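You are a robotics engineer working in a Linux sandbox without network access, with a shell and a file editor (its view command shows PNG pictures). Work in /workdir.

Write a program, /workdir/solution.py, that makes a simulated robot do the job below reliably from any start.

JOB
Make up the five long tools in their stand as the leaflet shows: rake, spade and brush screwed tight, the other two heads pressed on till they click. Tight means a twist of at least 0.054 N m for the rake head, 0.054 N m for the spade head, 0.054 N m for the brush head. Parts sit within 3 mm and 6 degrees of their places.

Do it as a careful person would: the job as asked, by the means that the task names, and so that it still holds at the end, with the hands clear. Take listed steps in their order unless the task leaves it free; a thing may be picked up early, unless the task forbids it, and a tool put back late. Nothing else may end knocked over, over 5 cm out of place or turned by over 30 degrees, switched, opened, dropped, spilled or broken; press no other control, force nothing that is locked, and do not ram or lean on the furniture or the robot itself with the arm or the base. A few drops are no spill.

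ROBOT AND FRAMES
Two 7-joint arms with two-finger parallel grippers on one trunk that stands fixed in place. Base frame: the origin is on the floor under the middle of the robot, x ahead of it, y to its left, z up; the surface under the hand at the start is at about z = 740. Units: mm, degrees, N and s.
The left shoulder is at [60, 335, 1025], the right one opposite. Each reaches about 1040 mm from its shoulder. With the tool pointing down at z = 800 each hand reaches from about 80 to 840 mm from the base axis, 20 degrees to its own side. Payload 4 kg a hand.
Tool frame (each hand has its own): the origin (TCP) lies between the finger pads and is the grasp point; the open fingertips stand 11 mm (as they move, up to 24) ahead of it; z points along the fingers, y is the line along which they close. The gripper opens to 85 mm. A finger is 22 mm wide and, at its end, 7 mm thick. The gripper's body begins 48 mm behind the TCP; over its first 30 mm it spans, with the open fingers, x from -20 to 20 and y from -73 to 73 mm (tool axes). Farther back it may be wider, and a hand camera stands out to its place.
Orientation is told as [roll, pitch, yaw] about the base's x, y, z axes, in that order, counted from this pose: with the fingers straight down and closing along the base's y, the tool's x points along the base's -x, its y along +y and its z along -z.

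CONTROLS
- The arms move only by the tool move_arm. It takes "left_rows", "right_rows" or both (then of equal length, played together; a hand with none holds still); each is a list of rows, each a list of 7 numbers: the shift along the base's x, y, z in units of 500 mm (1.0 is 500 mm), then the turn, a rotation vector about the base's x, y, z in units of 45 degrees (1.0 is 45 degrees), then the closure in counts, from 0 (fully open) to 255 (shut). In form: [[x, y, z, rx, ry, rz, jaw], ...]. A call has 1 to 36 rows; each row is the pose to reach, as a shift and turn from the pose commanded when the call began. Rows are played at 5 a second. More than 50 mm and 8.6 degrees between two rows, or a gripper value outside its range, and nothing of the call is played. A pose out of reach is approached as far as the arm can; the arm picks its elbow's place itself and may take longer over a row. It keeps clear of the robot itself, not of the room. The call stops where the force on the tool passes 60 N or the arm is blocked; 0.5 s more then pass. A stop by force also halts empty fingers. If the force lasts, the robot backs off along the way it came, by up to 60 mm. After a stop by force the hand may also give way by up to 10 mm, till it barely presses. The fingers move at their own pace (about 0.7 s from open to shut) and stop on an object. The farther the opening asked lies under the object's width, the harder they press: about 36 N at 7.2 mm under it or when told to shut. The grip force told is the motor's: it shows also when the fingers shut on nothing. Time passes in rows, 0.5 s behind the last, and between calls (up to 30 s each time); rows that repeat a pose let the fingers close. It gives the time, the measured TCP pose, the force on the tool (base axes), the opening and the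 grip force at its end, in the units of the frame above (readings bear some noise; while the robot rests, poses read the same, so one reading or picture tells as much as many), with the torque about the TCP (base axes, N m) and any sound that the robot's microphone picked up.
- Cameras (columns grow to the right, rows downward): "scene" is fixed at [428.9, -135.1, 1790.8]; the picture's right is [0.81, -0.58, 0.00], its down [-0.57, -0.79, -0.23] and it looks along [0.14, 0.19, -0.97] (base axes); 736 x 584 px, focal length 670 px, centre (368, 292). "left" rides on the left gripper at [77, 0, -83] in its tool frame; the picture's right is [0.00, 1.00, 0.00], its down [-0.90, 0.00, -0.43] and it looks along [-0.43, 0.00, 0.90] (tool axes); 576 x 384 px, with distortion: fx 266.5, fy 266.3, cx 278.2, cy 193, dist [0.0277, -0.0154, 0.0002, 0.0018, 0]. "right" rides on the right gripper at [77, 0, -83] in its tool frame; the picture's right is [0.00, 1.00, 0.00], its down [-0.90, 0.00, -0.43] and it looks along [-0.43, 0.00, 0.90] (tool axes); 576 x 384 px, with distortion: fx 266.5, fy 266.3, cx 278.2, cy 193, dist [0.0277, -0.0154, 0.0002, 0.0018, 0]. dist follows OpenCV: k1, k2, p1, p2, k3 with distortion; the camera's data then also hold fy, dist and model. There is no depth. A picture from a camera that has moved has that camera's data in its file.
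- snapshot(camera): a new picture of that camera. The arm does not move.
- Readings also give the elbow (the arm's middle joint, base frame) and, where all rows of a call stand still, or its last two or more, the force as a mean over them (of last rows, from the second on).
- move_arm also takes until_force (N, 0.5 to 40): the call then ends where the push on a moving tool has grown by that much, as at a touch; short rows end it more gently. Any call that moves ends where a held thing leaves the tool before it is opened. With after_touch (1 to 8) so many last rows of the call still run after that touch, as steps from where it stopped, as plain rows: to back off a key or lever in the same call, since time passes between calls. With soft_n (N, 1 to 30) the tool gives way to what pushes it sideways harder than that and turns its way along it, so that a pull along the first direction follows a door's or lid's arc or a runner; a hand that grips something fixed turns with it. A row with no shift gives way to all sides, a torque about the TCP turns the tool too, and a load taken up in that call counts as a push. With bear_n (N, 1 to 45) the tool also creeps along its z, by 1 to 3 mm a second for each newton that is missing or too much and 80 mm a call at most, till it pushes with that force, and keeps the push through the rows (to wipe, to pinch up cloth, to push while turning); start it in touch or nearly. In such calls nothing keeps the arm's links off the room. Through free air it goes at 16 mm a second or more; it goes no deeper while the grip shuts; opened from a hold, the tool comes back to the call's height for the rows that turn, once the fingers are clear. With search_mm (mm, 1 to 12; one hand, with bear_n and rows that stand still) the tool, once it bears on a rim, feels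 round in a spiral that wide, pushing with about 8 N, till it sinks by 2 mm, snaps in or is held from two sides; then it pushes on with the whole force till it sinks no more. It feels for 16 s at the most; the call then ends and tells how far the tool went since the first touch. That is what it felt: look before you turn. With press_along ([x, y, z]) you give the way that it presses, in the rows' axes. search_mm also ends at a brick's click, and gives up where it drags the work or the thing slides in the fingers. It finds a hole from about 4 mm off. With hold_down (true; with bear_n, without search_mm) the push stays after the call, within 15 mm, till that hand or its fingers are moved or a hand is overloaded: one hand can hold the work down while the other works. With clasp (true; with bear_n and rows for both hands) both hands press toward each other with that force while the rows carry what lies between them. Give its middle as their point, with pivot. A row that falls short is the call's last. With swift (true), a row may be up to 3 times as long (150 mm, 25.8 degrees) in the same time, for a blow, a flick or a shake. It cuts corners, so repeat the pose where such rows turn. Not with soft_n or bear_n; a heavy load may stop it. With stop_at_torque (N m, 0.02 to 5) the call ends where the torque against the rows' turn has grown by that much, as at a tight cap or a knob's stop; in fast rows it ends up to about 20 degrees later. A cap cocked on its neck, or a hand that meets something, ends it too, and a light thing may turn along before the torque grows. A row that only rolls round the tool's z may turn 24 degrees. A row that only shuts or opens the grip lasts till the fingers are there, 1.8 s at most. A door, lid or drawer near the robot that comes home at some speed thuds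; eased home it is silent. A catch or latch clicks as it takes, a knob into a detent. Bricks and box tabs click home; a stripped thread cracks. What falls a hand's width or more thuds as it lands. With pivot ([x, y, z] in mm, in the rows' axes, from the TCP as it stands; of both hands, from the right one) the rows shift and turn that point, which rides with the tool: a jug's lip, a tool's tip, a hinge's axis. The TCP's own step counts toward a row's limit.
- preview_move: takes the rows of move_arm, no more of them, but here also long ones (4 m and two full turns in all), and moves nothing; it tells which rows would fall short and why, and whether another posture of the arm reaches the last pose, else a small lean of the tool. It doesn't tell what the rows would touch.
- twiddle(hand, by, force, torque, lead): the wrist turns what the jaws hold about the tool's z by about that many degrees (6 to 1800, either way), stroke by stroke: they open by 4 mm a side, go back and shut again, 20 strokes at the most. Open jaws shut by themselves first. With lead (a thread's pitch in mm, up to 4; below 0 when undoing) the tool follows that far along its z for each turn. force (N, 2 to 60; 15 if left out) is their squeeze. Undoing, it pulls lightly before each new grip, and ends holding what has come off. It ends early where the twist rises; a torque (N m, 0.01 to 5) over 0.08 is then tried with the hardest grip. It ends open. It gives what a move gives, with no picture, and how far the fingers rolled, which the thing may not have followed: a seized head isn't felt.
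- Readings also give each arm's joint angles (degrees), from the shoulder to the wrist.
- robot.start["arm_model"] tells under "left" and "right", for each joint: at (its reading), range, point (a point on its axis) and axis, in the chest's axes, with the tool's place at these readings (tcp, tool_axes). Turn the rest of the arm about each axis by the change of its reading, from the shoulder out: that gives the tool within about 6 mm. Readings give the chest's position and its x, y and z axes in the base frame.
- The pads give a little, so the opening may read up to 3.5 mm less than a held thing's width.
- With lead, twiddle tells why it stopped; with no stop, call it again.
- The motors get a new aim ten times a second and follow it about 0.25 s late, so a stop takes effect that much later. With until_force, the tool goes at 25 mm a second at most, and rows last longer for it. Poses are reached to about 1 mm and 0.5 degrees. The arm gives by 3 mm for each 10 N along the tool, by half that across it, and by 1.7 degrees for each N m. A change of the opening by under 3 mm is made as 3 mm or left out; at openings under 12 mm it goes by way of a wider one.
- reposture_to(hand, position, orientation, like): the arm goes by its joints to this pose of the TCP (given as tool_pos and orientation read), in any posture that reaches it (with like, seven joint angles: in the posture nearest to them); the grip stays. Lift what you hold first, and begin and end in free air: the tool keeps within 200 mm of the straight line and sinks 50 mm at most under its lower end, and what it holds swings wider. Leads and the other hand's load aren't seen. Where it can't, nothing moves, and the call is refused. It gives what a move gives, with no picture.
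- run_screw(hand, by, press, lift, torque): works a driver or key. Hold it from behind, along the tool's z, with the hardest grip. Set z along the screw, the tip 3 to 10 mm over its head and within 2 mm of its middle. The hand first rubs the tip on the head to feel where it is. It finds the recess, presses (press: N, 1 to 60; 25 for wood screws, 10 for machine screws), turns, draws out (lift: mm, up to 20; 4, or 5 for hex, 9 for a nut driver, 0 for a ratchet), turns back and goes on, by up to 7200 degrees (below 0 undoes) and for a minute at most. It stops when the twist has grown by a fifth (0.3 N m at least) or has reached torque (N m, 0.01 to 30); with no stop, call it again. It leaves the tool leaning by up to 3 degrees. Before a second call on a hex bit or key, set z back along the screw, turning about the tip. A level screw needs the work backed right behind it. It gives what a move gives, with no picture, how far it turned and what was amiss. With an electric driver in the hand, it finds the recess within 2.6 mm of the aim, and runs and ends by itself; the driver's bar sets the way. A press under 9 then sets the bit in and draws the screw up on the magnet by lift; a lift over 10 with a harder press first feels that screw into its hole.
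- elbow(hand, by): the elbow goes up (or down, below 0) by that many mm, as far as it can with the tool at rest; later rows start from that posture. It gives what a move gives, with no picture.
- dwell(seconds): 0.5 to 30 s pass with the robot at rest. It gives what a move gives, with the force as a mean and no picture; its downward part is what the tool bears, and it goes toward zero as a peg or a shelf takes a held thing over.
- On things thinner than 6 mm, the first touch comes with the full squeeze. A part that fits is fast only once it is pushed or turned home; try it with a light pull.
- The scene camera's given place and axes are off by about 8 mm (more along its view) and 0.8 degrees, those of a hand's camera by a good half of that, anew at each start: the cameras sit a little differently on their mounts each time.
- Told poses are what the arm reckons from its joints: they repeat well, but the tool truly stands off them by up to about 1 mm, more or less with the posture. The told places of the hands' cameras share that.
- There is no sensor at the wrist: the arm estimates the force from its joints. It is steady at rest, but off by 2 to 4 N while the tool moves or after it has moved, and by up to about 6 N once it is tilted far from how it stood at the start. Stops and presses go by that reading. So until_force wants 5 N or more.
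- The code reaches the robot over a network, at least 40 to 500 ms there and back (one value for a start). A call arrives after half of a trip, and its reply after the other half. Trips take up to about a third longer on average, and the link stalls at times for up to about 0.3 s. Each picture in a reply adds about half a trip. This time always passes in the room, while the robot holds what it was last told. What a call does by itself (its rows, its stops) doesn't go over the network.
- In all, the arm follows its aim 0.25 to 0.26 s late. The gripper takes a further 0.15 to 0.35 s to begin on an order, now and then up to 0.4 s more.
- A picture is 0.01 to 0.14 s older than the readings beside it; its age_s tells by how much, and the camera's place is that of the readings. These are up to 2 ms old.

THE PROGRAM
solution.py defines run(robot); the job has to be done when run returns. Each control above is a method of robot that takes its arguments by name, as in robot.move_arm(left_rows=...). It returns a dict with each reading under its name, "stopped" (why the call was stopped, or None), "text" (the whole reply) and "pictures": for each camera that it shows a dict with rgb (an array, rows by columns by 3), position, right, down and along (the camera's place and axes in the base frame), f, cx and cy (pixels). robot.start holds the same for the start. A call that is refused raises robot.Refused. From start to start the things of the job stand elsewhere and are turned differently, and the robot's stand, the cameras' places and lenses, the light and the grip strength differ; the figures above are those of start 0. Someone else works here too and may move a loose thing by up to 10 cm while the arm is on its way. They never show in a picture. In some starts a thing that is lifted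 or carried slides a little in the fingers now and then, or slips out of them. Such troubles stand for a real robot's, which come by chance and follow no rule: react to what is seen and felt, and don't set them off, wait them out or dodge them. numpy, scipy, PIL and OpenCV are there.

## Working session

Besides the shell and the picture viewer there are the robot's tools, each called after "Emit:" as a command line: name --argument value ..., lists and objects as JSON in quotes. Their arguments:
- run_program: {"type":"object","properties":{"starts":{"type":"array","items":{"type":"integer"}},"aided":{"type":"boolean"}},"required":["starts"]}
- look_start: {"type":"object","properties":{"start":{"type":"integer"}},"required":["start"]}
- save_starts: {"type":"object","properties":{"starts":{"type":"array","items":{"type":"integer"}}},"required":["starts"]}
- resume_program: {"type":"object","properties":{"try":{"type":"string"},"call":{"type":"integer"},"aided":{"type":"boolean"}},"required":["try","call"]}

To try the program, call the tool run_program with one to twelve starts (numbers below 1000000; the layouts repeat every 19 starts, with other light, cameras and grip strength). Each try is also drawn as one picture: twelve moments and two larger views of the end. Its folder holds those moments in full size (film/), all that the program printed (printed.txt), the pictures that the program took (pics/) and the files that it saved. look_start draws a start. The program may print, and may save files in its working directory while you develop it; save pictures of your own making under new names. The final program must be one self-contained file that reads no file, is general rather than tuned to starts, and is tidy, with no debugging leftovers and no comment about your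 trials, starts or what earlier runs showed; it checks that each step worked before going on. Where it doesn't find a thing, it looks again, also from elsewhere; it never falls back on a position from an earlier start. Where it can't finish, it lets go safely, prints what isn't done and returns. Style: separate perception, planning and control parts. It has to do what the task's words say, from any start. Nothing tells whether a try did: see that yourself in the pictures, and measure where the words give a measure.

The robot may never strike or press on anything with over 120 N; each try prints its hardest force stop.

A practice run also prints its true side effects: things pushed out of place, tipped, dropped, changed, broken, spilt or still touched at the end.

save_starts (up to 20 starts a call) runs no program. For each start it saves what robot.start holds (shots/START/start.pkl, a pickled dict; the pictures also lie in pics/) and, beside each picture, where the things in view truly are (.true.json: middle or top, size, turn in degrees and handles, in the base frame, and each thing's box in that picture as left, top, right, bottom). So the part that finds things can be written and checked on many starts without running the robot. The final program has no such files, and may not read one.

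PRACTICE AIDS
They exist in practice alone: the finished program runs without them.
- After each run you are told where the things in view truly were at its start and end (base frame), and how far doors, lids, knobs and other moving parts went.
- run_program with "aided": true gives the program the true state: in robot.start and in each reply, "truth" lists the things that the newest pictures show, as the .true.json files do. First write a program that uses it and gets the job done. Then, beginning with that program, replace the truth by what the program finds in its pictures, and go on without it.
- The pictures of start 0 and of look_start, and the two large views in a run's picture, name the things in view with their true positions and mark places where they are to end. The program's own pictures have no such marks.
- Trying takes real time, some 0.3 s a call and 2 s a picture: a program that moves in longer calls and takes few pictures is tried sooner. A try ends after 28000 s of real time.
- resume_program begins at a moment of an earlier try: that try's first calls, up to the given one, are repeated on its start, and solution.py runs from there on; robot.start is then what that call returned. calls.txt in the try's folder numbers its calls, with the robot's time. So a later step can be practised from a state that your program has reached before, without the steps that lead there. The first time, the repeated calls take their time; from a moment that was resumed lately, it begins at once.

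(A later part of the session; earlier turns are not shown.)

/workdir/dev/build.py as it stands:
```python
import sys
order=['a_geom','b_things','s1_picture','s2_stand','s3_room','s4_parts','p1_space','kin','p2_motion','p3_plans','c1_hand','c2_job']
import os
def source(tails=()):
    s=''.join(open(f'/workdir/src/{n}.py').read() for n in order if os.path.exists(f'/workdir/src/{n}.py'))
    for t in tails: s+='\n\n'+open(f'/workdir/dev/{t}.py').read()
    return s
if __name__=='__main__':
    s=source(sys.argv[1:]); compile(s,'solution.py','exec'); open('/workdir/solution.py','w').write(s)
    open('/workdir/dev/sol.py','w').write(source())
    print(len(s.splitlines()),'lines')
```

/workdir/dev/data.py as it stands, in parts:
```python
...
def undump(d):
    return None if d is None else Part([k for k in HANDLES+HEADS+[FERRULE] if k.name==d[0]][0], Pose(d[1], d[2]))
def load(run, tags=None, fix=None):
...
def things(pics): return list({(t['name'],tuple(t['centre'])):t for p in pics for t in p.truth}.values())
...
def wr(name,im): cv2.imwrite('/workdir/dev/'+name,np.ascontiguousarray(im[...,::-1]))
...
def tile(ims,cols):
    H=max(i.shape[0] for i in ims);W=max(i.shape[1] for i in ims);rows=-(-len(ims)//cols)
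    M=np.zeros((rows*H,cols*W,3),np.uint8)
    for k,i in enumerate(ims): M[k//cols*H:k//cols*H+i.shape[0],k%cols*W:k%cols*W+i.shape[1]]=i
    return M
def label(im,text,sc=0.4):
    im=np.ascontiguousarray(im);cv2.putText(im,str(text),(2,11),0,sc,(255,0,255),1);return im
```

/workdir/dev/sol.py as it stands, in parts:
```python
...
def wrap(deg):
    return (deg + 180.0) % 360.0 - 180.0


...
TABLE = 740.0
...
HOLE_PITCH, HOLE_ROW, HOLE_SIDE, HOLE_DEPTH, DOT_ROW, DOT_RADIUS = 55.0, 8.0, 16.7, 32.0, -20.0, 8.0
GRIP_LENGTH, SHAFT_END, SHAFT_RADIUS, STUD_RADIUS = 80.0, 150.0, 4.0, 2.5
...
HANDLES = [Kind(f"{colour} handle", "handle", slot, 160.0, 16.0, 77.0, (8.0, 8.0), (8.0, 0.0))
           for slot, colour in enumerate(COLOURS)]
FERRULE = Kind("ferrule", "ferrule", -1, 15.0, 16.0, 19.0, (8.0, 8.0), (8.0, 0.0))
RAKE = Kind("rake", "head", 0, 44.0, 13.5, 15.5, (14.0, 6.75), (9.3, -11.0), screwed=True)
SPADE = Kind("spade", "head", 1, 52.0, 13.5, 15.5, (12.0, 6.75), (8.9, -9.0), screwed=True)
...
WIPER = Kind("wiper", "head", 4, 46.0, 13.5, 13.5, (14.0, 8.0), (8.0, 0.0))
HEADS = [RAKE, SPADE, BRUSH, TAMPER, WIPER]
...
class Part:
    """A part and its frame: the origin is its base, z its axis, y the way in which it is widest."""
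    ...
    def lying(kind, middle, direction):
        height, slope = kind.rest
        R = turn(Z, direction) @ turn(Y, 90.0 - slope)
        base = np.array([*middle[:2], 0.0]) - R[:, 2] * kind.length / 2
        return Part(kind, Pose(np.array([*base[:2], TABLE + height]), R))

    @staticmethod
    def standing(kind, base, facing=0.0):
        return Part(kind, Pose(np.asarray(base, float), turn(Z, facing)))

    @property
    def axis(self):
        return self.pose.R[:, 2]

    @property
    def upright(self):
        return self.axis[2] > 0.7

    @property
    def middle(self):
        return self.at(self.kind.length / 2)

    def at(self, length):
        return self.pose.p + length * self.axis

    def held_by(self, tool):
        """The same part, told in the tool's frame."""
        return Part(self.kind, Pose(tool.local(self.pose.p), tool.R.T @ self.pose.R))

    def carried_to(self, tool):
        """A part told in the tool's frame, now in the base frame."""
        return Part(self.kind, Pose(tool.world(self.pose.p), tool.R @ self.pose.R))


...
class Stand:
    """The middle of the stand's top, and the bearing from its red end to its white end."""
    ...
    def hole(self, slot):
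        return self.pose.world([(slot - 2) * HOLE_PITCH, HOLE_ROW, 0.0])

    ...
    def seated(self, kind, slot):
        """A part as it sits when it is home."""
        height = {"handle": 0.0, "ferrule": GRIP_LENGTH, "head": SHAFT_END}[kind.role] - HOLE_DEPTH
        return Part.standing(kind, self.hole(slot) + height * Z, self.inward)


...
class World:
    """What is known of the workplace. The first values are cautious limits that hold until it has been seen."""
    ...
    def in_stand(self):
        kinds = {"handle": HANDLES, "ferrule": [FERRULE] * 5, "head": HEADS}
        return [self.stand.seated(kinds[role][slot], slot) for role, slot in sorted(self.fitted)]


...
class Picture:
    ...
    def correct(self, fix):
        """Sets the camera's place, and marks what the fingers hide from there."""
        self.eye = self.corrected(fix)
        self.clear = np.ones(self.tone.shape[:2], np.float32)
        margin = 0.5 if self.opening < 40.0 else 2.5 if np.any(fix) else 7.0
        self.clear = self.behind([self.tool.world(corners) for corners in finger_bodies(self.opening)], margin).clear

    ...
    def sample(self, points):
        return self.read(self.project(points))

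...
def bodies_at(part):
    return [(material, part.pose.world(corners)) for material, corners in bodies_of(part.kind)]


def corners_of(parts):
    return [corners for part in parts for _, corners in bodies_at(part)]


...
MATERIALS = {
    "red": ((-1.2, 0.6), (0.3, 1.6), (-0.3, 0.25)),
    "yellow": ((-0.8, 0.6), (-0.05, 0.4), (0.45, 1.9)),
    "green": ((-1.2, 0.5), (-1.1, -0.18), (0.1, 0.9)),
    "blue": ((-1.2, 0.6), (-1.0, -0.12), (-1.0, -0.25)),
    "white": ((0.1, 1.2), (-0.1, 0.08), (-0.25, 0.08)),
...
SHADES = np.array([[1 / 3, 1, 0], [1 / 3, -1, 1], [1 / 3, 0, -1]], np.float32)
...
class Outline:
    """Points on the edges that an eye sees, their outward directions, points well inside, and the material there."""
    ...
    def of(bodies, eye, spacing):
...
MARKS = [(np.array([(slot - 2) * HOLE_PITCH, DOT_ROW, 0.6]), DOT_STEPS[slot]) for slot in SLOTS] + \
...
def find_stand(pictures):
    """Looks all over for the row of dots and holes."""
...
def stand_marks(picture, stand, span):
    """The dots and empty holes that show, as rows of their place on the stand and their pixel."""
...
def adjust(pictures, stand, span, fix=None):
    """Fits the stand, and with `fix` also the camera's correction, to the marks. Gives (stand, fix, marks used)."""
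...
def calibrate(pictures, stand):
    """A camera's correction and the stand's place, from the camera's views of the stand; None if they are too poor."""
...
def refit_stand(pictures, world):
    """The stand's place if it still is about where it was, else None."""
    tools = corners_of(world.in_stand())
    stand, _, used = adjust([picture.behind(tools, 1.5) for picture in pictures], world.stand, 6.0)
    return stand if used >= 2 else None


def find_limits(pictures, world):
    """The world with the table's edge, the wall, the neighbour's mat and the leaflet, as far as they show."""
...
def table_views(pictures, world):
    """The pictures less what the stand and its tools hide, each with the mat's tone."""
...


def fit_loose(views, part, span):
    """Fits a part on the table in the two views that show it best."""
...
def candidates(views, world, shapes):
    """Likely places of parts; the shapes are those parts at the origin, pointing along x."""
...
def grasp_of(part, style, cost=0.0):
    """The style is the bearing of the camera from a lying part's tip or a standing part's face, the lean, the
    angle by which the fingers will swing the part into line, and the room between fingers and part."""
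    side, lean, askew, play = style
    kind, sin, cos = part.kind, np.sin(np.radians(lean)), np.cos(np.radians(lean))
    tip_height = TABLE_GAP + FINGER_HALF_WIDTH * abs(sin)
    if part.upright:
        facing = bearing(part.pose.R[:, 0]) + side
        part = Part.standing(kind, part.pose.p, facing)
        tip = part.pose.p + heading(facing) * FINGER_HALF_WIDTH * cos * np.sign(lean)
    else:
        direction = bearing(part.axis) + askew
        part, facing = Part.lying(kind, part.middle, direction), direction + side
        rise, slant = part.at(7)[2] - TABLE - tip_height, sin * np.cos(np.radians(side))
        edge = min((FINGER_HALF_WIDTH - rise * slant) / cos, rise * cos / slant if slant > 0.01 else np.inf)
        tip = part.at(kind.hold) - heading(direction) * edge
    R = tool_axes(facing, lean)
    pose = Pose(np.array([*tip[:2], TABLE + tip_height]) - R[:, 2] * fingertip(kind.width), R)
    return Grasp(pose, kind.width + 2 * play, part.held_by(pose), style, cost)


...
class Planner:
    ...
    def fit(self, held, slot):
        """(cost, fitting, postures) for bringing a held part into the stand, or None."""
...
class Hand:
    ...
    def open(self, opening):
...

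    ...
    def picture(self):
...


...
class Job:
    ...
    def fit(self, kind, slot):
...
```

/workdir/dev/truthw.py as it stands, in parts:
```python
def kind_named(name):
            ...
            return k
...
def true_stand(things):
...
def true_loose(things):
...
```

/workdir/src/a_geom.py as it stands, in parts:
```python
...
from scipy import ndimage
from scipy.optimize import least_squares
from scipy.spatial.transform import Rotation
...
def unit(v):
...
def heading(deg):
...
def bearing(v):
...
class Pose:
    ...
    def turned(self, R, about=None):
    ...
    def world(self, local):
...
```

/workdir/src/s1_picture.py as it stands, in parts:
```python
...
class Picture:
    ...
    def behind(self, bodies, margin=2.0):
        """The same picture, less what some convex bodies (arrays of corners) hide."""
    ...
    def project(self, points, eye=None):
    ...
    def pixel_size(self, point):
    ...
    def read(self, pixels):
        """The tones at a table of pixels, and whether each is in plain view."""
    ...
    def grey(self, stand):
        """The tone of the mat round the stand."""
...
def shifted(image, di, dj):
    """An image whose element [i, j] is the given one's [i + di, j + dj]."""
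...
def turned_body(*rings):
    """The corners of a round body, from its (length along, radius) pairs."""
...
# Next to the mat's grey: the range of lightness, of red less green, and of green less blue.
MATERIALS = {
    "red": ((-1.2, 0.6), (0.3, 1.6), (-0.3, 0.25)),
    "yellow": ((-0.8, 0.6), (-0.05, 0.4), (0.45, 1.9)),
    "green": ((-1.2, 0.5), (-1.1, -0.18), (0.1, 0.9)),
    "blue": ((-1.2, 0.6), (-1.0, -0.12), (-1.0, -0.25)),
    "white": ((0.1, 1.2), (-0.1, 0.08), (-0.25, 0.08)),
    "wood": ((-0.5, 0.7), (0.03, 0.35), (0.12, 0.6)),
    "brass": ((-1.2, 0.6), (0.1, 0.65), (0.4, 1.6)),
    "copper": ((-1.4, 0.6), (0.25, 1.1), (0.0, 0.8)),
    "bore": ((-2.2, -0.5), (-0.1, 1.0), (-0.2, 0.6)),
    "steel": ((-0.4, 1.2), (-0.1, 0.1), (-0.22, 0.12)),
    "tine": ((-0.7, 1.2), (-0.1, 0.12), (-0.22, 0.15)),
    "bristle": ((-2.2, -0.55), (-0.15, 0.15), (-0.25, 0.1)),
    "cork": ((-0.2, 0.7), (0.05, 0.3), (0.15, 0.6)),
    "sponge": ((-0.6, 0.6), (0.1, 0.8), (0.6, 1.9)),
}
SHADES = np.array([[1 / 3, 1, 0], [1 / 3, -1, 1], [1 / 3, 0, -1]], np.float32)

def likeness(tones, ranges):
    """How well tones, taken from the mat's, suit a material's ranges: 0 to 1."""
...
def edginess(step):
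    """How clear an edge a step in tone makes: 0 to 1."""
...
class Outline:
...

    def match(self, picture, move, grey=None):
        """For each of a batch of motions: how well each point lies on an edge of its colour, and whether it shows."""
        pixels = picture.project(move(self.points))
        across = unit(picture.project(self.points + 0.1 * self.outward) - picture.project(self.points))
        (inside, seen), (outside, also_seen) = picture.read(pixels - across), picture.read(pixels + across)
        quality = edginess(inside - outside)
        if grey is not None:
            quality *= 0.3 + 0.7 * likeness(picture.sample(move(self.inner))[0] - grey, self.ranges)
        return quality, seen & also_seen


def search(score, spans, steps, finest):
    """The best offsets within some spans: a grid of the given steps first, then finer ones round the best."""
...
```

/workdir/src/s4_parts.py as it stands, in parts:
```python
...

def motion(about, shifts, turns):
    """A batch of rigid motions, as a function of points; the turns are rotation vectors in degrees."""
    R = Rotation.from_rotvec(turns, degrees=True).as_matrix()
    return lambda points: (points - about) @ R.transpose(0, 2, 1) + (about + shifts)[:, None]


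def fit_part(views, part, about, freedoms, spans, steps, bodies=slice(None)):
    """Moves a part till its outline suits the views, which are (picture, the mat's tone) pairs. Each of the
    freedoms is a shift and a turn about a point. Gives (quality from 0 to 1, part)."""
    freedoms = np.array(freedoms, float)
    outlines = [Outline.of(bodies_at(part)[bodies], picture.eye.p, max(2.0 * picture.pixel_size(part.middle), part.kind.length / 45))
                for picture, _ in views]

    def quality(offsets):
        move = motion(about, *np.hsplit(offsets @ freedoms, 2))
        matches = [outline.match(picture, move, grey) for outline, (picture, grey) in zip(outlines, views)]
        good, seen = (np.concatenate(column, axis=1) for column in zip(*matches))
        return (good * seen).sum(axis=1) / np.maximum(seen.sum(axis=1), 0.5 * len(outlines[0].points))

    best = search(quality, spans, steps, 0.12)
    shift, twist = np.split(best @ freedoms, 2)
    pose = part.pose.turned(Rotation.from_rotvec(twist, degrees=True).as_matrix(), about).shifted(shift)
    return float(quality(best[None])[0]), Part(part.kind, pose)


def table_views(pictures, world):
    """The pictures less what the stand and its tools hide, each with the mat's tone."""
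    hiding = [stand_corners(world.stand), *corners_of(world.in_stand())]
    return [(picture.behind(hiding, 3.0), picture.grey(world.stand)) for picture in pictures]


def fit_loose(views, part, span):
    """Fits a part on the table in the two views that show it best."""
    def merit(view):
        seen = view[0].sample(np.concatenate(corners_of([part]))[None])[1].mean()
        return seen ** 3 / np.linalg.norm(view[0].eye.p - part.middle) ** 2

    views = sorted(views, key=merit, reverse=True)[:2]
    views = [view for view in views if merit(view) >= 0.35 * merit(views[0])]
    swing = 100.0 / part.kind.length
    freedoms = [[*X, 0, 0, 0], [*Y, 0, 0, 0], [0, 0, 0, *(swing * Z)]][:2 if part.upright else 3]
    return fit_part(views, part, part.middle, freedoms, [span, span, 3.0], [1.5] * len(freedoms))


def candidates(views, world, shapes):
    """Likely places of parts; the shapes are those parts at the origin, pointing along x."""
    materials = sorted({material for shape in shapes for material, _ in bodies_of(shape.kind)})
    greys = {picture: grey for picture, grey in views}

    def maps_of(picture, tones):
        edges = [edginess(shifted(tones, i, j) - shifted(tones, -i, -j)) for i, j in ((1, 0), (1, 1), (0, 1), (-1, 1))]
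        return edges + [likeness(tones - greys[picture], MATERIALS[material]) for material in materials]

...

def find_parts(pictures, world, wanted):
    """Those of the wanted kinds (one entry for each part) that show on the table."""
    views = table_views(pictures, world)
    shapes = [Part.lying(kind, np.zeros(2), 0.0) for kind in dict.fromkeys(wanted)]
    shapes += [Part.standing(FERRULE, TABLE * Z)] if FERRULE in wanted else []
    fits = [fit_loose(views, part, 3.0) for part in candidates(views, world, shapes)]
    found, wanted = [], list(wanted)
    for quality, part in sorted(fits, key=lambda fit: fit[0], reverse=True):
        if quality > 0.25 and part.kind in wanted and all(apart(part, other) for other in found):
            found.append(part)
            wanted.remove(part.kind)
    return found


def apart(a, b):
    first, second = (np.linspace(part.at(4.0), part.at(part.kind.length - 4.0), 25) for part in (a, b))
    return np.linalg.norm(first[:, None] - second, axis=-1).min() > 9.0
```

View /workdir/dev/a.png

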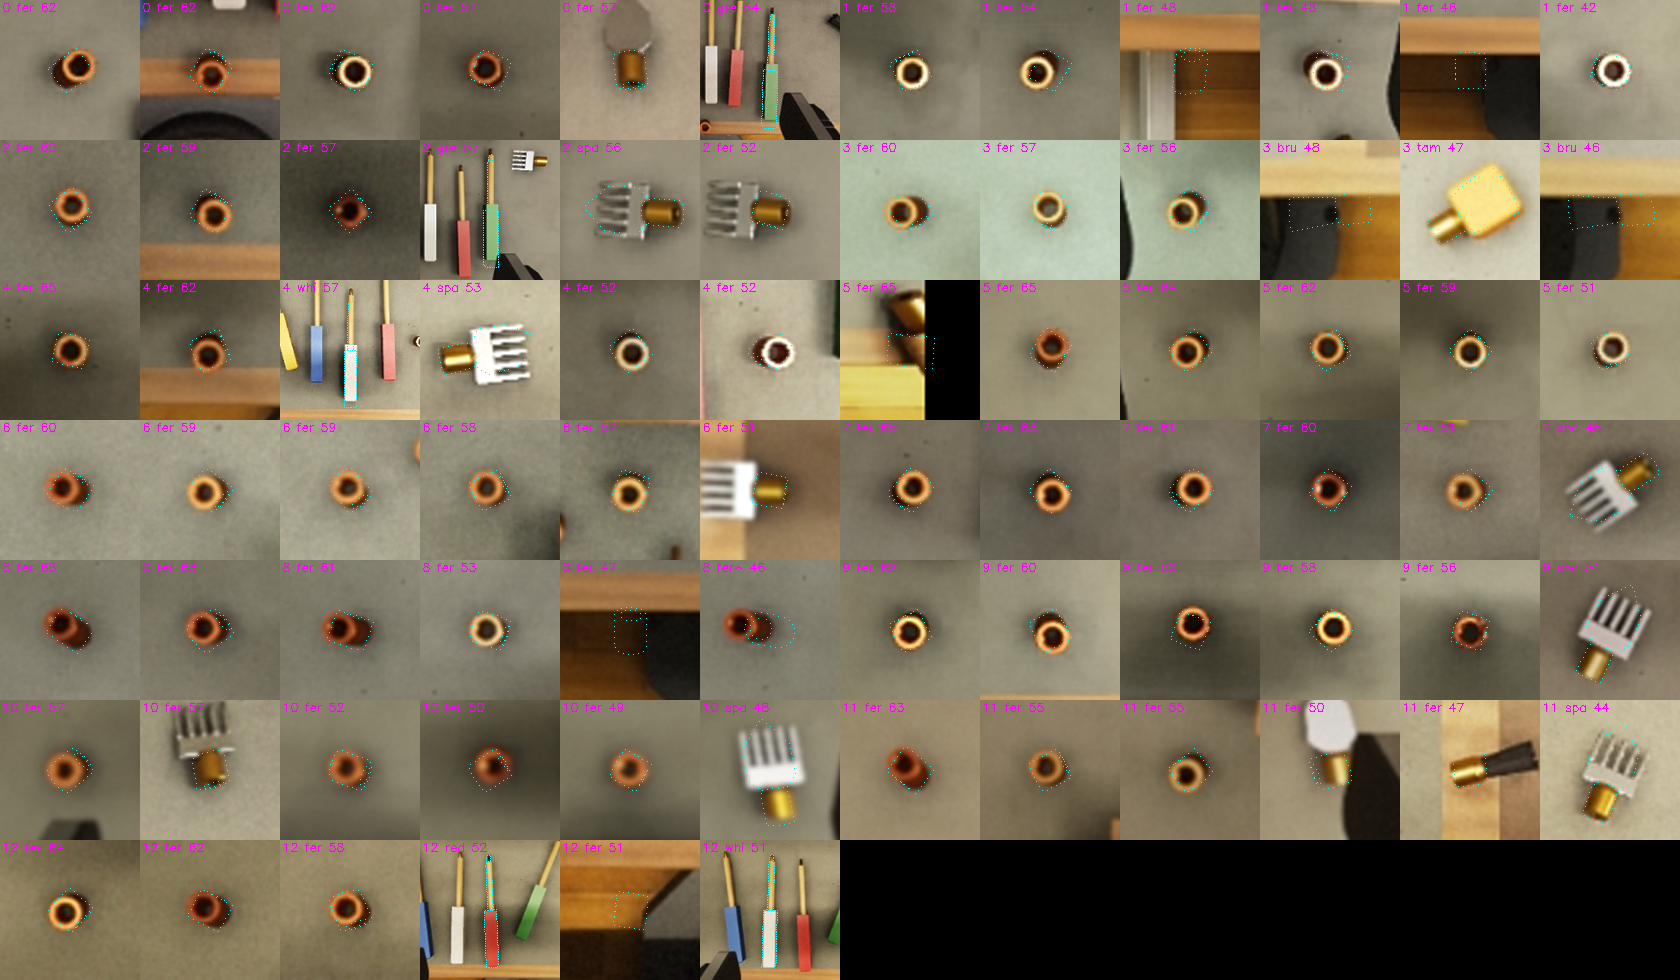

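```bash
cd /workdir/dev; cat > t14.py <<'E'
from data import *
from collections import defaultdict
ALL=HANDLES+[FERRULE]*5+HEADS
S=defaultdict(list)
inv={v:k for k,v in MATERIALS.items()}
def collect(p,grey,part):
    o=Outline.of(bodies_at(part),p.eye.p,3.0)
    t,seen=p.sample(o.inner[None]); sh=((t-grey)@SHADES)[0]
    for m in set(inv[tuple(map(tuple,r))] for r in o.ranges):
        k=seen[0]&np.array([inv[tuple(map(tuple,r))]==m for r in o.ranges])
        if k.sum()>3: S[m].append(sh[k][np.linspace(0,k.sum()-1,12).astype(int)])
for run in ['020_start0']+[f'022_start{i}' for i in range(1,13)]:
    pics=load('/workdir/runs/'+run); th=things(pics[:6]); st=true_stand(th)
    for side in ('left','right'):
        v=[p for p in pics[:12] if p.side==side]; fix=np.zeros(6)
        for span in (12,4):
            _,fix,used=adjust(v,st,span,fix)
            for p in v:p.correct(fix)
    pics=pics[:6]; w=find_limits(pics,World(stand=st))
    views=table_views(pics,w)
    shapes=[Part.lying(kind, np.zeros(2), 0.0) for kind in dict.fromkeys(ALL)]+[Part.standing(FERRULE,TABLE*Z)]
    c=list(candidates(views,w,shapes))
    for t in true_loose(th):
        cs=[p for p in c if t.kind is p.kind and np.linalg.norm((p.middle-t.middle)[:2])<9 and p.upright==t.upright]
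        if not cs: continue
        for v in views:
            if v[0].sample(np.concatenate(corners_of([t]))[None])[1].mean()>0.9:
                q,part=max((fit_loose([v],p,4.0) for p in cs),key=lambda f:f[0])
                if q>0.3: collect(*v,part)
for m,v in S.items():
    v=np.concatenate(v); print(m.ljust(8),len(v),' | '.join(' '.join('%5.2f'%x for x in np.percentile(v[:,i],[3,15,50,85,97])) for i in range(3)),MATERIALS[m])
E
python t14.py
```

```text
brass    4692 -1.28 -1.02 -0.62 -0.00  0.37 |  0.03  0.13  0.28  0.38  0.47 |  0.17  0.34  0.54  0.87  1.15 ((-1.2, 0.6), (0.1, 0.65), (0.4, 1.6))
red      552 -1.52 -1.32 -0.26  0.14  0.29 |  0.20  0.37  0.72  0.98  1.11 | -0.09 -0.07 -0.03  0.04  0.27 ((-1.2, 0.6), (0.3, 1.6), (-0.3, 0.25))
wood     2328 -0.04  0.13  0.28  0.40  0.48 | -0.01  0.04  0.09  0.14  0.20 |  0.08  0.16  0.24  0.33  0.40 ((-0.5, 0.7), (0.03, 0.35), (0.12, 0.6))
bore     2124 -1.87 -1.72 -1.54 -1.09 -0.68 |  0.13  0.24  0.47  0.63  0.75 | -0.07 -0.00  0.10  0.25  0.41 ((-2.2, -0.5), (-0.1, 1.0), (-0.2, 0.6))
copper   2124 -1.41 -1.27 -0.98 -0.32  0.14 |  0.12  0.33  0.57  0.75  0.87 |  0.05  0.21  0.39  0.61  0.78 ((-1.4, 0.6), (0.25, 1.1), (0.0, 0.8))
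yellow   324 -1.03 -0.72  0.10  0.25  0.37 | -0.02  0.01  0.09  0.24  0.30 |  0.14  0.50  0.86  1.16  1.32 ((-0.8, 0.6), (-0.05, 0.4), (0.45, 1.9))
green    480 -1.51 -1.35 -0.24  0.19  0.32 | -0.70 -0.61 -0.42 -0.24  0.01 |  0.06  0.18  0.39  0.57  0.65 ((-1.2, 0.5), (-1.1, -0.18), (0.1, 0.9))
blue     468 -1.46 -1.16 -0.07  0.23  0.34 | -0.53 -0.45 -0.29 -0.15  0.14 | -0.71 -0.63 -0.51 -0.31  0.08 ((-1.2, 0.6), (-1.0, -0.12), (-1.0, -0.25))
white    492 -0.78 -0.47  0.48  0.64  0.77 | -0.07 -0.05 -0.03  0.03  0.16 | -0.18 -0.16 -0.12  0.01  0.23 ((0.1, 1.2), (-0.1, 0.08), (-0.25, 0.08))
tine     456 -0.67 -0.25  0.08  0.40  0.56 | -0.05 -0.03 -0.00  0.02  0.08 | -0.16 -0.12 -0.07  0.01  0.05 ((-0.7, 1.2), (-0.1, 0.12), (-0.22, 0.15))
steel    1080 -0.32 -0.07  0.30  0.62  0.71 | -0.07 -0.05 -0.01  0.02  0.05 | -0.19 -0.15 -0.10  0.01  0.05 ((-0.4, 1.2), (-0.1, 0.1), (-0.22, 0.12))
bristle  444 -1.53 -1.21 -0.97 -0.77 -0.60 |  0.00  0.02  0.04  0.07  0.15 | -0.09 -0.07 -0.04 -0.00  0.16 ((-2.2, -0.55), (-0.15, 0.15), (-0.25, 0.1))
cork     336 -0.59 -0.16  0.26  0.43  0.53 | -0.04  0.00  0.07  0.19  0.29 |  0.01  0.13  0.26  0.39  0.51 ((-0.2, 0.7), (0.05, 0.3), (0.15, 0.6))
sponge   504 -0.99 -0.68 -0.05  0.12  0.20 |  0.05  0.11  0.20  0.51  0.62 |  0.41  0.65  0.97  1.10  1.17 ((-0.6, 0.6), (0.1, 0.8), (0.6, 1.9))
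```

```bash
cd /workdir/src; python - <<'E'
import re
s=open('s1_picture.py').read()
a=s.index('MATERIALS = {'); b=s.index('SHADES =')
s=s[:a]+'''MATERIALS = {
    "red": ((-1.4, 0.5), (0.35, 1.3), (-0.15, 0.15)),
    "yellow": ((-0.9, 0.5), (-0.03, 0.3), (0.5, 1.5)),
    "green": ((-1.4, 0.45), (-0.8, -0.2), (0.12, 0.75)),
    "blue": ((-1.3, 0.45), (-0.65, -0.13), (-0.8, -0.27)),
    "white": ((-0.3, 1.0), (-0.08, 0.05), (-0.2, 0.03)),
    "wood": ((-0.3, 0.6), (0.02, 0.2), (0.12, 0.42)),
    "brass": ((-1.3, 0.45), (0.08, 0.47), (0.3, 1.2)),
    "copper": ((-1.45, 0.3), (0.28, 0.9), (0.12, 0.75)),
    "bore": ((-2.0, -0.85), (0.15, 0.8), (-0.07, 0.35)),
    "steel": ((-0.3, 0.9), (-0.07, 0.05), (-0.2, 0.04)),
    "tine": ((-0.6, 0.8), (-0.07, 0.07), (-0.2, 0.05)),
    "bristle": ((-1.7, -0.65), (-0.03, 0.12), (-0.12, 0.08)),
    "cork": ((-0.45, 0.6), (-0.02, 0.26), (0.1, 0.48)),
    "sponge": ((-0.9, 0.35), (0.08, 0.6), (0.6, 1.3)),
}
'''+s[b:]
s=s.replace('''    def match(self, picture, move, grey=None):
        """For each of a batch of motions: how well each point lies on an edge of its colour, and whether it shows."""
        pixels = picture.project(move(self.points))
        across = unit(picture.project(self.points + 0.1 * self.outward) - picture.project(self.points))
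        (inside, seen), (outside, also_seen) = picture.read(pixels - across), picture.read(pixels + across)
        quality = edginess(inside - outside)
        if grey is not None:
            quality *= 0.3 + 0.7 * likeness(picture.sample(move(self.inner))[0] - grey, self.ranges)
        return quality, seen & also_seen
''','''    @property
    def weights(self):
        """The few points at the ends of a long thing count more than the many along its sides."""
        return np.square(self.outward @ self.outward.T).mean(axis=1) ** -0.7

    def match(self, picture, grey, move):
        """For each of a batch of motions: how well each point lies on an edge of its colour, and how much it counts."""
        pixels = picture.project(move(self.points))
        across = unit(picture.project(self.points + 0.1 * self.outward) - picture.project(self.points))
        (inside, seen), (outside, also_seen) = picture.read(pixels - across), picture.read(pixels + across)
        colour = likeness(picture.sample(move(self.inner))[0] - grey, self.ranges)
        return edginess(inside - outside) * (0.3 + 0.7 * colour), (seen & also_seen) * self.weights
''')
open('s1_picture.py','w').write(s)
s=open('a_geom.py').read()
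s=s.replace("import least_squares","import least_squares, linear_sum_assignment")
open('a_geom.py','w').write(s)

s=open('s4_parts.py').read()
a=s.index('def fit_part'); b=s.index('def table_views')
s=s[:a]+'''def fit_part(views, part, about, freedoms, spans, bodies=None, caution=0.0):
    """Moves a part till its outline suits the views, which are (picture, the mat's tone) pairs. Each of the
    freedoms is a shift and a turn about a point, worth about 1 mm. With caution, it moves no farther than the
    views give cause for. Gives (quality from 0 to 1, part)."""
    freedoms, bodies = np.array(freedoms, float), bodies or bodies_at(part)
    size = min(picture.pixel_size(part.middle) for picture, _ in views)
    spacing = max(2.0 * size, np.ptp(np.concatenate([corners for _, corners in bodies]), axis=0).max() / 50)
    outlines = [Outline.of(bodies, picture.eye.p, spacing) for picture, _ in views]

    def quality(offsets):
        move = motion(about, *np.hsplit(offsets @ freedoms, 2))
        good, weight = map(np.hstack, zip(*(outline.match(*view, move) for outline, view in zip(outlines, views))))
        return (good * weight).sum(axis=1) / np.maximum(weight.sum(axis=1), 0.5 * outlines[0].weights.sum())

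    best = search(lambda offsets: quality(offsets) - caution * np.linalg.norm(offsets, axis=1),
                  spans, [np.clip(2.0 * size, 1.0, 1.5)] * len(spans), 0.12)
    shift, twist = np.split(best @ freedoms, 2)
    pose = part.pose.turned(Rotation.from_rotvec(twist, degrees=True).as_matrix(), about).shifted(shift)
    return float(quality(best[None])[0]), Part(part.kind, pose)


def slide(direction):
    return [*direction, 0.0, 0.0, 0.0]


def swivel(axis, radius):
    return [0.0, 0.0, 0.0, *np.degrees(axis / radius)]


'''+s[b:]
a=s.index('    swing = 100.0 / part.kind.length'); b=s.index('def candidates')
s=s[:a]+'''    if part.upright:
        return fit_part(views, part, part.middle, [slide(X), slide(Y)], [span, span])
    along = heading(bearing(part.axis))
    freedoms = [slide(along), slide(np.cross(Z, along)), swivel(Z, part.kind.length / 2)]
    quality, part = fit_part(views, part, part.middle, freedoms, [span + part.kind.length / 40, span, 3.0])
    return quality * (0.8 if part.kind is FERRULE else 1.0), part   # its plain outline suits too much else


'''+s[b:]
a=s.index('def find_parts')
s=s[:a]+'''def find_parts(pictures, world, wanted):
    """(quality, part) for those of the wanted kinds, one entry for each part, that show on the table."""
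    views = table_views(pictures, world)
    shapes = [Part.lying(kind, np.zeros(2), 0.0) for kind in dict.fromkeys(wanted)]
    shapes += [Part.standing(FERRULE, TABLE * Z)] if FERRULE in wanted else []
    fits = [fit_loose(views, part, 3.0) for part in candidates(views, world, shapes)]
    sites = []      # each holds the fits that are rivals for one spot, the best first
    for quality, part in sorted(fits, key=lambda fit: fit[0], reverse=True):
        if quality > FAINT and part.middle[0] > world.front - 8.0:
            site = next((site for site in sites if not apart(part, site[0][1])), None)
            sites.append([(quality, part)]) if site is None else site.append((quality, part))
    table = [[next((fit for fit in site if fit[1].kind is kind), (0.0, None)) for site in sites] for kind in wanted]
    chosen = linear_sum_assignment(np.reshape([[fit[0] ** 2 for fit in row] for row in table], (len(wanted), -1)), True)
    return [table[i][j] for i, j in zip(*chosen) if table[i][j][1] is not None]


def apart(a, b):
    first, second = (np.linspace(part.at(4.0), part.at(part.kind.length - 4.0), 25) for part in (a, b))
    return np.linalg.norm(first[:, None] - second, axis=-1).min() > 9.0


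def refit_loose(picture, world, part):
    """(quality, part) for a part on the table, from close by."""
    return fit_loose(table_views([picture], world), part, 6.0)


def refit_held(picture, world, held):
    """(quality, part in the tool's frame) for a held part, which may have slid or swung between the pads."""
    part, (x, y, z) = held.carried_to(picture.tool), picture.tool.R.T
    pads = part.at(min(part.kind.hold - 10.0, part.kind.length / 2))
    freedoms = [slide(x), slide(z), swivel(y, max(part.kind.length / 2, 20.0))]
    quality, part = fit_part([(picture, picture.grey(world.stand))], part, pads, freedoms, [6.0, 6.0, 5.0], caution=0.012)
    return quality, part.held_by(picture.tool)


def find_stud(picture, world, slot, held):
    """(quality, place) for the foot of the stud on a handle in the stand."""
    handle = world.stand.seated(HANDLES[slot], slot)
    top = [("wood", handle.pose.world(turned_body((SHAFT_END - 20.0, SHAFT_RADIUS), (SHAFT_END - 3.0, SHAFT_RADIUS), (SHAFT_END, 3.3)))),
           bodies_at(handle)[2]]
    view = picture.behind(corners_of([held.carried_to(picture.tool)]), 1.5), picture.grey(world.stand)
    quality, handle = fit_part([view], handle, handle.middle, [slide(X), slide(Y)], [5.0, 5.0], top, caution=0.01)
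    return quality, handle.at(SHAFT_END)


def refit_seated(picture, world, kind, slot):
    """(quality, how far above its home) for a part in the stand."""
    home = world.stand.seated(kind, slot)
    freedoms = [slide(Z), slide(home.pose.R[:, 1])] + [swivel(Z, 12.0)] * (kind in (RAKE, SPADE, WIPER))
    quality, part = fit_part([(picture, picture.grey(world.stand))], home, home.pose.p, freedoms, [9.0, 2.0, 2.0][:len(freedoms)], caution=0.005)
    return quality, part.pose.p[2] - home.pose.p[2]
'''
s=s.replace('''def motion(about''','''FAINT, CLEAR = 0.3, 0.5     # qualities of a fit: under the first it is none, over the second it is beyond doubt


def motion(about''')
open('s4_parts.py','w').write(s)
E
cd ../dev; python build.py; cat > t15.py <<'E'
from data import *
from t13 import draw
ALL=HANDLES+[FERRULE]*5+HEADS
for run in ['020_start0']+[f'022_start{i}' for i in range(1,13)]:
    pics=load('/workdir/runs/'+run); th=things(pics[:6]); st=true_stand(th)
    for side in ('left','right'):
        v=[p for p in pics[:12] if p.side==side]; fix=np.zeros(6)
        for span in (12,4):
            _,fix,used=adjust(v,st,span,fix)
            for p in v:p.correct(fix)
    pics=pics[:6]; w=find_limits(pics,World(stand=st)); t0=time.time()
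    F=find_parts(pics,w,ALL); T=true_loose(th)
    def err(p): return min([np.linalg.norm((p.middle-t.middle)[:2]) for t in T if t.kind is p.kind and t.upright==p.upright],default=999)
    print(run[9:],len(F),' '.join('%s %d%s'%(p.kind.name[:3],100*q,'' if err(p)<6 else '(!%d)'%err(p)) for q,p in F),round(time.time()-t0,1))
E
python t15.py
```

```text
1609 lines
0 15 red 65 yel 62 gre 66 blu 58 whi 69 fer 72 fer 69 fer 68 fer 70 fer 67 rak 62 spa 64 bru 69 tam 63 wip 62 3.2
1 14 red 63(!6) gre 58 blu 52 whi 50 fer 65 fer 52 fer 73 fer 48 fer 49 rak 51 spa 41(!261) bru 69(!6) tam 61(!7) wip 57(!7) 3.1
2 15 red 65 yel 51 gre 66 blu 51 whi 58 fer 55 fer 72 fer 67 fer 73 fer 64 rak 65 spa 70 bru 67 tam 66 wip 66 3.1
3 13 red 38 gre 54 whi 50 fer 63 fer 67 fer 62 fer 50 fer 32(!999) rak 53 spa 61 bru 70 tam 58 wip 50 3.1
4 15 red 63 yel 57 gre 60 blu 63 whi 64 fer 77 fer 71 fer 68 fer 65 fer 63 rak 66 spa 64 bru 74 tam 64 wip 62 3.1
5 15 red 38 yel 40(!6) gre 43 blu 50(!6) whi 47(!6) fer 74 fer 73 fer 72 fer 61 fer 72 rak 52(!7) spa 48(!6) bru 74 tam 36(!25) wip 49 3.6
6 15 red 43 yel 65 gre 41 blu 59 whi 47 fer 69 fer 67 fer 68 fer 65 fer 66 rak 52(!7) spa 41 bru 49(!8) tam 43 wip 45 3.9
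7 15 red 60 yel 63 gre 55 blu 55 whi 57 fer 71 fer 73 fer 69 fer 70 fer 54 rak 59 spa 59 bru 69 tam 60 wip 59 3.2
8 14 red 54 yel 58 gre 49(!6) blu 52 fer 73 fer 71 fer 65 fer 70 fer 44(!11) rak 51 spa 44 bru 47 tam 53 wip 34(!488) 3.0
9 14 red 65 yel 58 blu 53 whi 52 fer 71 fer 70(!6) fer 72(!6) fer 64 fer 68 rak 65 spa 66 bru 60 tam 55 wip 54 3.1
10 15 red 55 yel 59 gre 49 blu 51 whi 55 fer 60 fer 57 fer 57 fer 54 fer 51 rak 55 spa 56 bru 61 tam 60 wip 63 3.2
11 15 red 50 yel 54 gre 54 blu 50 whi 48 fer 70 fer 68 fer 52 fer 64 fer 38(!7) rak 52 spa 61 bru 68 tam 48(!6) wip 57 3.2
12 14 red 50(!9) yel 67(!8) gre 43(!8) blu 52(!9) whi 50(!9) fer 74(!7) fer 72(!8) fer 69(!7) fer 39(!80) fer 67(!7) spa 66(!7) bru 71(!6) tam 41(!8) wip 41(!7) 2.8
```

```bash
cd /workdir/dev; cat > t16.py <<'E'
from data import *
def overlay(p,parts,c,size,px=280):
    u=p.project(c); k=p.pixel_size(c); h=size/2/k
    s=px/(2*h); M=np.array([[s,0,px/2-s*u[0]],[0,s,px/2-s*u[1]]])
    im=cv2.warpAffine(np.ascontiguousarray(p.rgb),M,(px,px),flags=cv2.INTER_CUBIC)
    for part in parts:
        o=Outline.of(bodies_at(part),p.eye.p,size/70)
        for q in p.project(o.points): cv2.circle(im,tuple((M@[*q,1]).round().astype(int).tolist()),0,(0,255,255),-1)
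    return im
def world_of(p,st=None):
    e=p.e; return World(*e['limits'],stand=st or Stand(*e['stand']),loose=[undump(d) for d in e['loose']],fitted=set(e['fitted']))
KINDS={k.name:k for k in HANDLES+HEADS+[FERRULE]}
if __name__=='__main__':
    P=load('/workdir/runs/020_start0'); st=find_stand(P[:6]); fix={}
    for side in ('left','right'): fix[side],st=calibrate([p for p in P[:12] if p.side==side],st)
    print(fix,st)
    ims=[]
    for run in ('020_start0','023_start0'):
      for p in load('/workdir/runs/'+run,('pick','fit','inspect'),fix):
        w=world_of(p,st); tag=p.e['tag']; t0=time.time()
        if tag=='pick':
            part=undump(p.e['part']); q,f=refit_loose(p,w,part)
            print(p.index,tag,part.kind.name,'%.2f'%q,(f.middle-part.middle).round(1),'%.1f'%wrap(bearing(f.axis)-bearing(part.axis)),'%.1fs'%(time.time()-t0))
            if run[:3]=='020': ims.append(label(overlay(p,[f],f.middle,f.kind.length*1.4+20),p.index))
            continue
        kind,slot=KINDS[p.e['task'][0]] if p.e['task'] else RAKE,p.e['task'][1] if p.e['task'] else 0
        s2=refit_stand([p],w); print(p.index,tag,kind.name,'stand',None if s2 is None else ((s2.hole(slot)-st.hole(slot)).round(1),round(float(s2.yaw-st.yaw),1)),end=' ')
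        w.stand=s2 or st
        if tag=='fit':
            held=undump(p.e['load']); q,h=refit_held(p,w,held); a,b=held.carried_to(p.tool),h.carried_to(p.tool)
            print('held %.2f'%q,(b.pose.p-a.pose.p).round(1),(b.middle-a.middle).round(1),np.degrees(b.axis-a.axis).round(1),end=' ')
            if kind.role!='handle':
                q,s=find_stud(p,w,slot,h); print('stud %.2f'%q,(s-st.hole(slot))[:2].round(1),end=' ')
        else:
            print('seated %.2f %.1f'%refit_seated(p,w,kind,slot),end=' ')
            if slot<4:
                k2=HANDLES[slot+1] if kind.role=='handle' else FERRULE if kind is FERRULE else HEADS[slot+1]
                print('absent %.2f %.1f'%refit_seated(p,w,k2,slot+1),end=' ')
        print('%.1fs'%(time.time()-t0))
    wr('a.png',tile(ims,6))
E
python t16.py
```

```text
{'left': array([-1.6197812 , -1.52637669,  8.95189624, -0.35915184,  0.20328693,
       -0.23777478]), 'right': array([ 1.54773172,  0.93943881, -0.18412077, -0.28846603,  0.12967938,
       -0.05779547])} Stand(top=array([696.87841768, -31.74027287, 781.3155164 ]), yaw=np.float64(-95.73594513716962))
12 pick rake 0.69 [-0.5  1.6  0. ] -0.7 0.1s
13 pick red handle 0.68 [0.4 2.4 0. ] 0.3 0.0s
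14 fit red handle stand (array([-0.5, -0.5, -0. ]), -0.1) held 0.31 [ 0.6 -0.1  1.3] [-0.6  0.1  1.2] [-0.9  0.1 -0. ] 0.1s
15 inspect red handle stand (array([-0.1, -0.2,  0. ]), -0.0) seated 0.52 1.0 absent 0.12 7.3 0.0s
16 pick yellow handle 0.69 [-0.   1.7  0. ] -0.3 0.0s
17 fit yellow handle stand (array([-0.6, -0.6,  0. ]), 0.0) held 0.34 [ 0.8 -0.1 -0.9] [-0.4  0.  -0.9] [-0.8  0.1 -0. ] 0.1s
18 inspect yellow handle stand (array([-0.3, -0.3,  0. ]), -0.1) seated 0.48 1.0 absent 0.10 7.4 0.0s
19 pick green handle 0.61 [1.2 1.4 0. ] 0.3 0.0s
20 fit green handle stand None held 0.32 [ 3.6 -0.4 -1.7] [ 1.9 -0.2 -1.7] [-1.2  0.1 -0. ] 0.1s
21 inspect green handle stand (array([-0.4, -0.1,  0. ]), -0.0) seated 0.47 -0.4 absent 0.06 0.0 0.0s
22 pick blue handle 0.65 [0.9 1.9 0. ] 0.3 0.0s
23 fit blue handle stand None held 0.35 [ 0.  -0.   0.4] [-0.4  0.   0.4] [-0.3  0.   0. ] 0.1s
24 inspect blue handle stand (array([ 0. , -0.1, -0. ]), -0.0) seated 0.54 0.2 absent 0.05 -0.2 0.0s
25 pick white handle 0.66 [0.9 1.8 0. ] 0.0 0.0s
26 fit white handle stand None held 0.31 [-0.2  0.   0.4] [-0.1  0.   0.4] [ 0.1 -0.   0. ] 0.1s
27 inspect white handle stand None seated 0.47 0.8 0.0s
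28 pick ferrule 0.65 [0.8 1.2 0. ] 0.0 0.0s
29 fit ferrule stand (array([ 0.7, -0. ,  0. ]), -0.1) held 0.41 [-0.9  0.1  0.2] [-1.   0.1  0.2] [-1.1  0.1 -0. ] stud 0.47 [0.6 0.3] 0.1s
30 inspect ferrule stand None seated 0.48 0.9 absent 0.20 5.1 0.0s
31 pick ferrule 0.64 [1.3 1.3 0. ] 0.0 0.0s
32 fit ferrule stand (array([ 0.5, -0.1,  0. ]), -0.1) held 0.38 [ 0.5 -0.1  0.1] [ 0.6 -0.1  0.1] [ 0.5 -0.1 -0. ] stud 0.49 [0.3 0. ] 0.1s
33 inspect ferrule stand None seated 0.51 0.3 absent 0.20 0.8 0.0s
34 pick ferrule 0.58 [-0.4  1.3  0. ] 0.0 0.0s
35 fit ferrule stand (array([0.1, 0.1, 0. ]), -0.1) held 0.36 [-0.5  0.1 -0.2] [-0.6  0.1 -0.2] [-0.7  0.1 -0. ] stud 0.50 [-0.6  0.5] 0.1s
36 inspect ferrule stand None seated 0.51 0.0 absent 0.22 0.5 0.0s
37 pick ferrule 0.64 [0.9 1.4 0. ] 0.0 0.0s
38 fit ferrule stand (array([2.5, 0.2, 0. ]), 0.7) held 0.37 [-0.6  0.1  0. ] [-0.9  0.1  0. ] [-2.   0.2 -0. ] stud 0.47 [-0.1  0.6] 0.1s
39 inspect ferrule stand None seated 0.51 0.9 absent 0.22 1.7 0.0s
40 pick ferrule 0.70 [-0.2  1.4  0. ] 0.0 0.0s
41 fit ferrule stand (array([-0.3,  0.2,  0. ]), -0.1) held 0.47 [-0.1  0.   0.8] [ 0.5 -0.1  0.8] [ 4.4 -0.5 -0.2] stud 0.52 [0.5 0.1] 0.1s
42 inspect ferrule stand None seated 0.54 0.1 0.0s
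43 pick rake 0.73 [1.9 2.  0. ] -0.2 0.1s
44 fit rake stand None held 0.29 [ 0.2 -0.   1.3] [-2.9  0.3  1.1] [-8.2  0.9 -0.6] stud 0.43 [-5.9 -0.1] 0.3s
63 pick spade 0.71 [0.4 2.  0. ] 0.0 0.0s
64 fit spade stand None held 0.18 [ 0.  -0.   0.4] [ 0.2 -0.   0.4] [ 0.4 -0.  -0. ] stud 0.33 [-4.  -0.1] 0.1s
83 pick brush 0.69 [0.3 1.6 0. ] -4.8 0.0s
84 fit brush stand None held 0.48 [-0.4  0.   0. ] [ 0.7 -0.1 -0. ] [ 3.  -0.3 -0.1] stud 0.00 [0. 0.] 0.1s
103 pick tamper 0.26 [ 5.  -8.2  0. ] -5.7 0.0s
110 pick tamper 0.28 [5.3 0.3 0. ] 9.9 0.0s
117 pick tamper 0.28 [ 5.  -0.9  0. ] 9.4 0.0s
124 pick wiper 0.61 [0.5 1.6 0. ] 0.5 0.0s
125 fit wiper stand None held 0.46 [ 1.9 -0.2 -1.5] [ 3.9 -0.4 -1.6] [ 4.9 -0.5 -0.2] stud 0.06 [-5.3  2.1] 0.1s
0 inspect rake stand None seated 0.43 2.4 absent 0.38 9.5 0.1s
16 inspect rake stand None seated 0.46 0.4 absent 0.36 9.2 0.1s
17 pick spade 0.71 [0.3 2.  0. ] 1.2 0.0s
18 fit spade stand None held 0.20 [-0.8  0.1  1.6] [ 0.6 -0.1  1.6] [ 3.1 -0.3 -0.1] stud 0.25 [3.9 5.1] 0.1s
34 inspect spade stand None seated 0.41 -0.3 absent 0.19 7.1 0.0s
35 pick brush 0.68 [0.6 2.1 0. ] -4.0 0.0s
36 fit brush stand None held 0.55 [ 0.9 -0.1 -3.3] [ 4.1 -0.4 -3.6] [ 9.4 -1.  -0.8] stud 0.43 [1.5 0.8] 0.1s
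55 inspect brush stand None seated 0.72 0.3 absent 0.28 2.4 0.0s
```

View /workdir/dev/a.png

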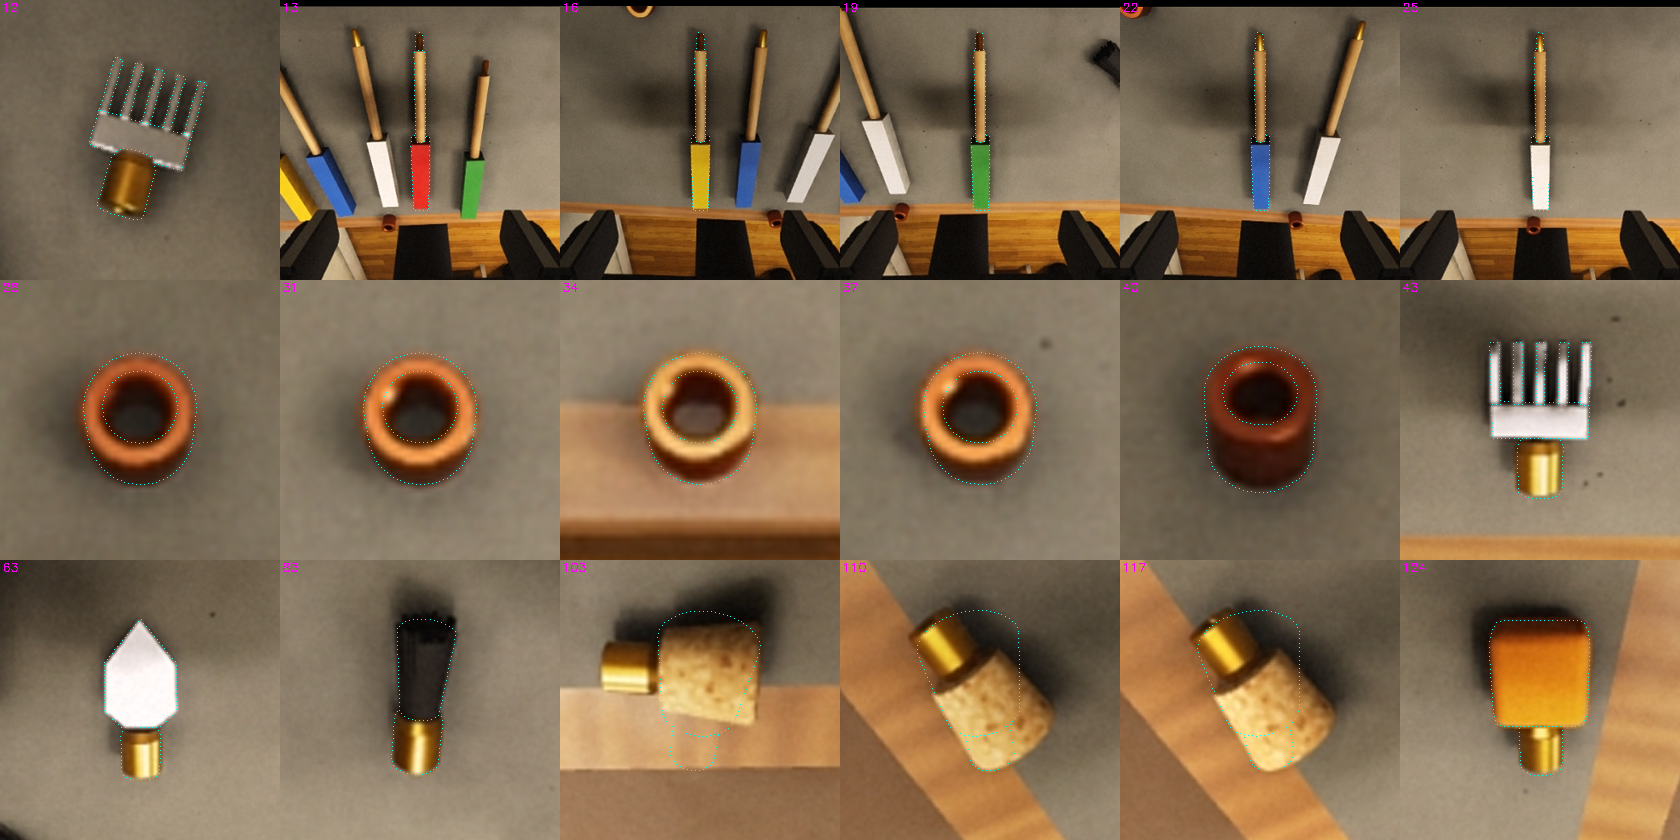

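```bash
cd /workdir/dev; cat > t17.py <<'E'
from t16 import *
P=load('/workdir/runs/020_start0'); st=find_stand(P[:6]); fix={}
for side in ('left','right'): fix[side],st=calibrate([p for p in P[:12] if p.side==side],st)
ims=[]
A={p.index:p for p in load('/workdir/runs/020_start0',('fit','inspect'),fix)}
B={p.index:p for p in load('/workdir/runs/023_start0',('fit','inspect'),fix)}
for p in (A[14],A[20],A[29],A[41],A[44],A[64],A[84],A[125],B[18],B[36]):
    w=world_of(p,st); held=undump(p.e['load']); a=held.carried_to(p.tool)
    im=overlay(p,[a],a.at(a.kind.length/2.2),a.kind.length*1.1+25,340)
    m=cv2.resize(p.clear,None,fx=1,fy=1); 
    ims.append(label(im,p.index))
for p in (A[42],A[30],A[23],B[18]):
    w=world_of(p,st); q=p.behind(corners_of(w.in_stand()),1.5)
    im=(p.rgb*(0.5+0.5*q.clear[...,None])).astype(np.uint8)
    for place,step in MARKS[:5]:
        rim=DOT_RADIUS*turned_body((0,1)); px=p.project(st.pose.world(place+rim)); ac=unit(p.project(st.pose.world(place+1.01*rim))-px)
        (i,s1),(o,s2)=q.read((px-ac)[None]),q.read((px+ac)[None])
        print(p.index,np.percentile((i-o)@step,[5,12,50]).round(2),(s1&s2).mean().round(2),end=' | ')
    print(len(stand_marks(q,st,6.0)))
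    ims.append(cv2.resize(im,(340,227)))
wr('a.png',tile(ims,5))
E
python t17.py
```

```text
42 [0.4  0.43 0.53] 1.0 | 42 [0.21 0.21 0.23] 0.58 | 42 [-0.06 -0.05  0.01] 0.0 | 42 [0.61 0.62 0.65] 0.58 | 42 [0.72 0.73 0.79] 0.38 | 1
30 [0.43 0.45 0.54] 0.38 | 30 [0.21 0.21 0.24] 0.58 | 30 [-0.07 -0.05 -0.01] 0.0 | 30 [0.52 0.53 0.57] 0.58 | 30 [0.49 0.54 0.72] 1.0 | 1
23 [0.49 0.52 0.58] 1.0 | 23 [-0.01 -0.01  0.2 ] 0.0 | 23 [-0.05 -0.04 -0.01] 0.0 | 23 [-0.02 -0.02  0.01] 1.0 | 23 [-0.08 -0.07  0.02] 0.0 | 1
18 [-0.11 -0.07 -0.02] 0.0 | 18 [-0.15 -0.14 -0.02] 0.0 | 18 [-0.24 -0.07  0.01] 0.0 | 18 [-0.05 -0.03  0.  ] 0.0 | 18 [-0.06 -0.05 -0.01] 0.0 | 0
```

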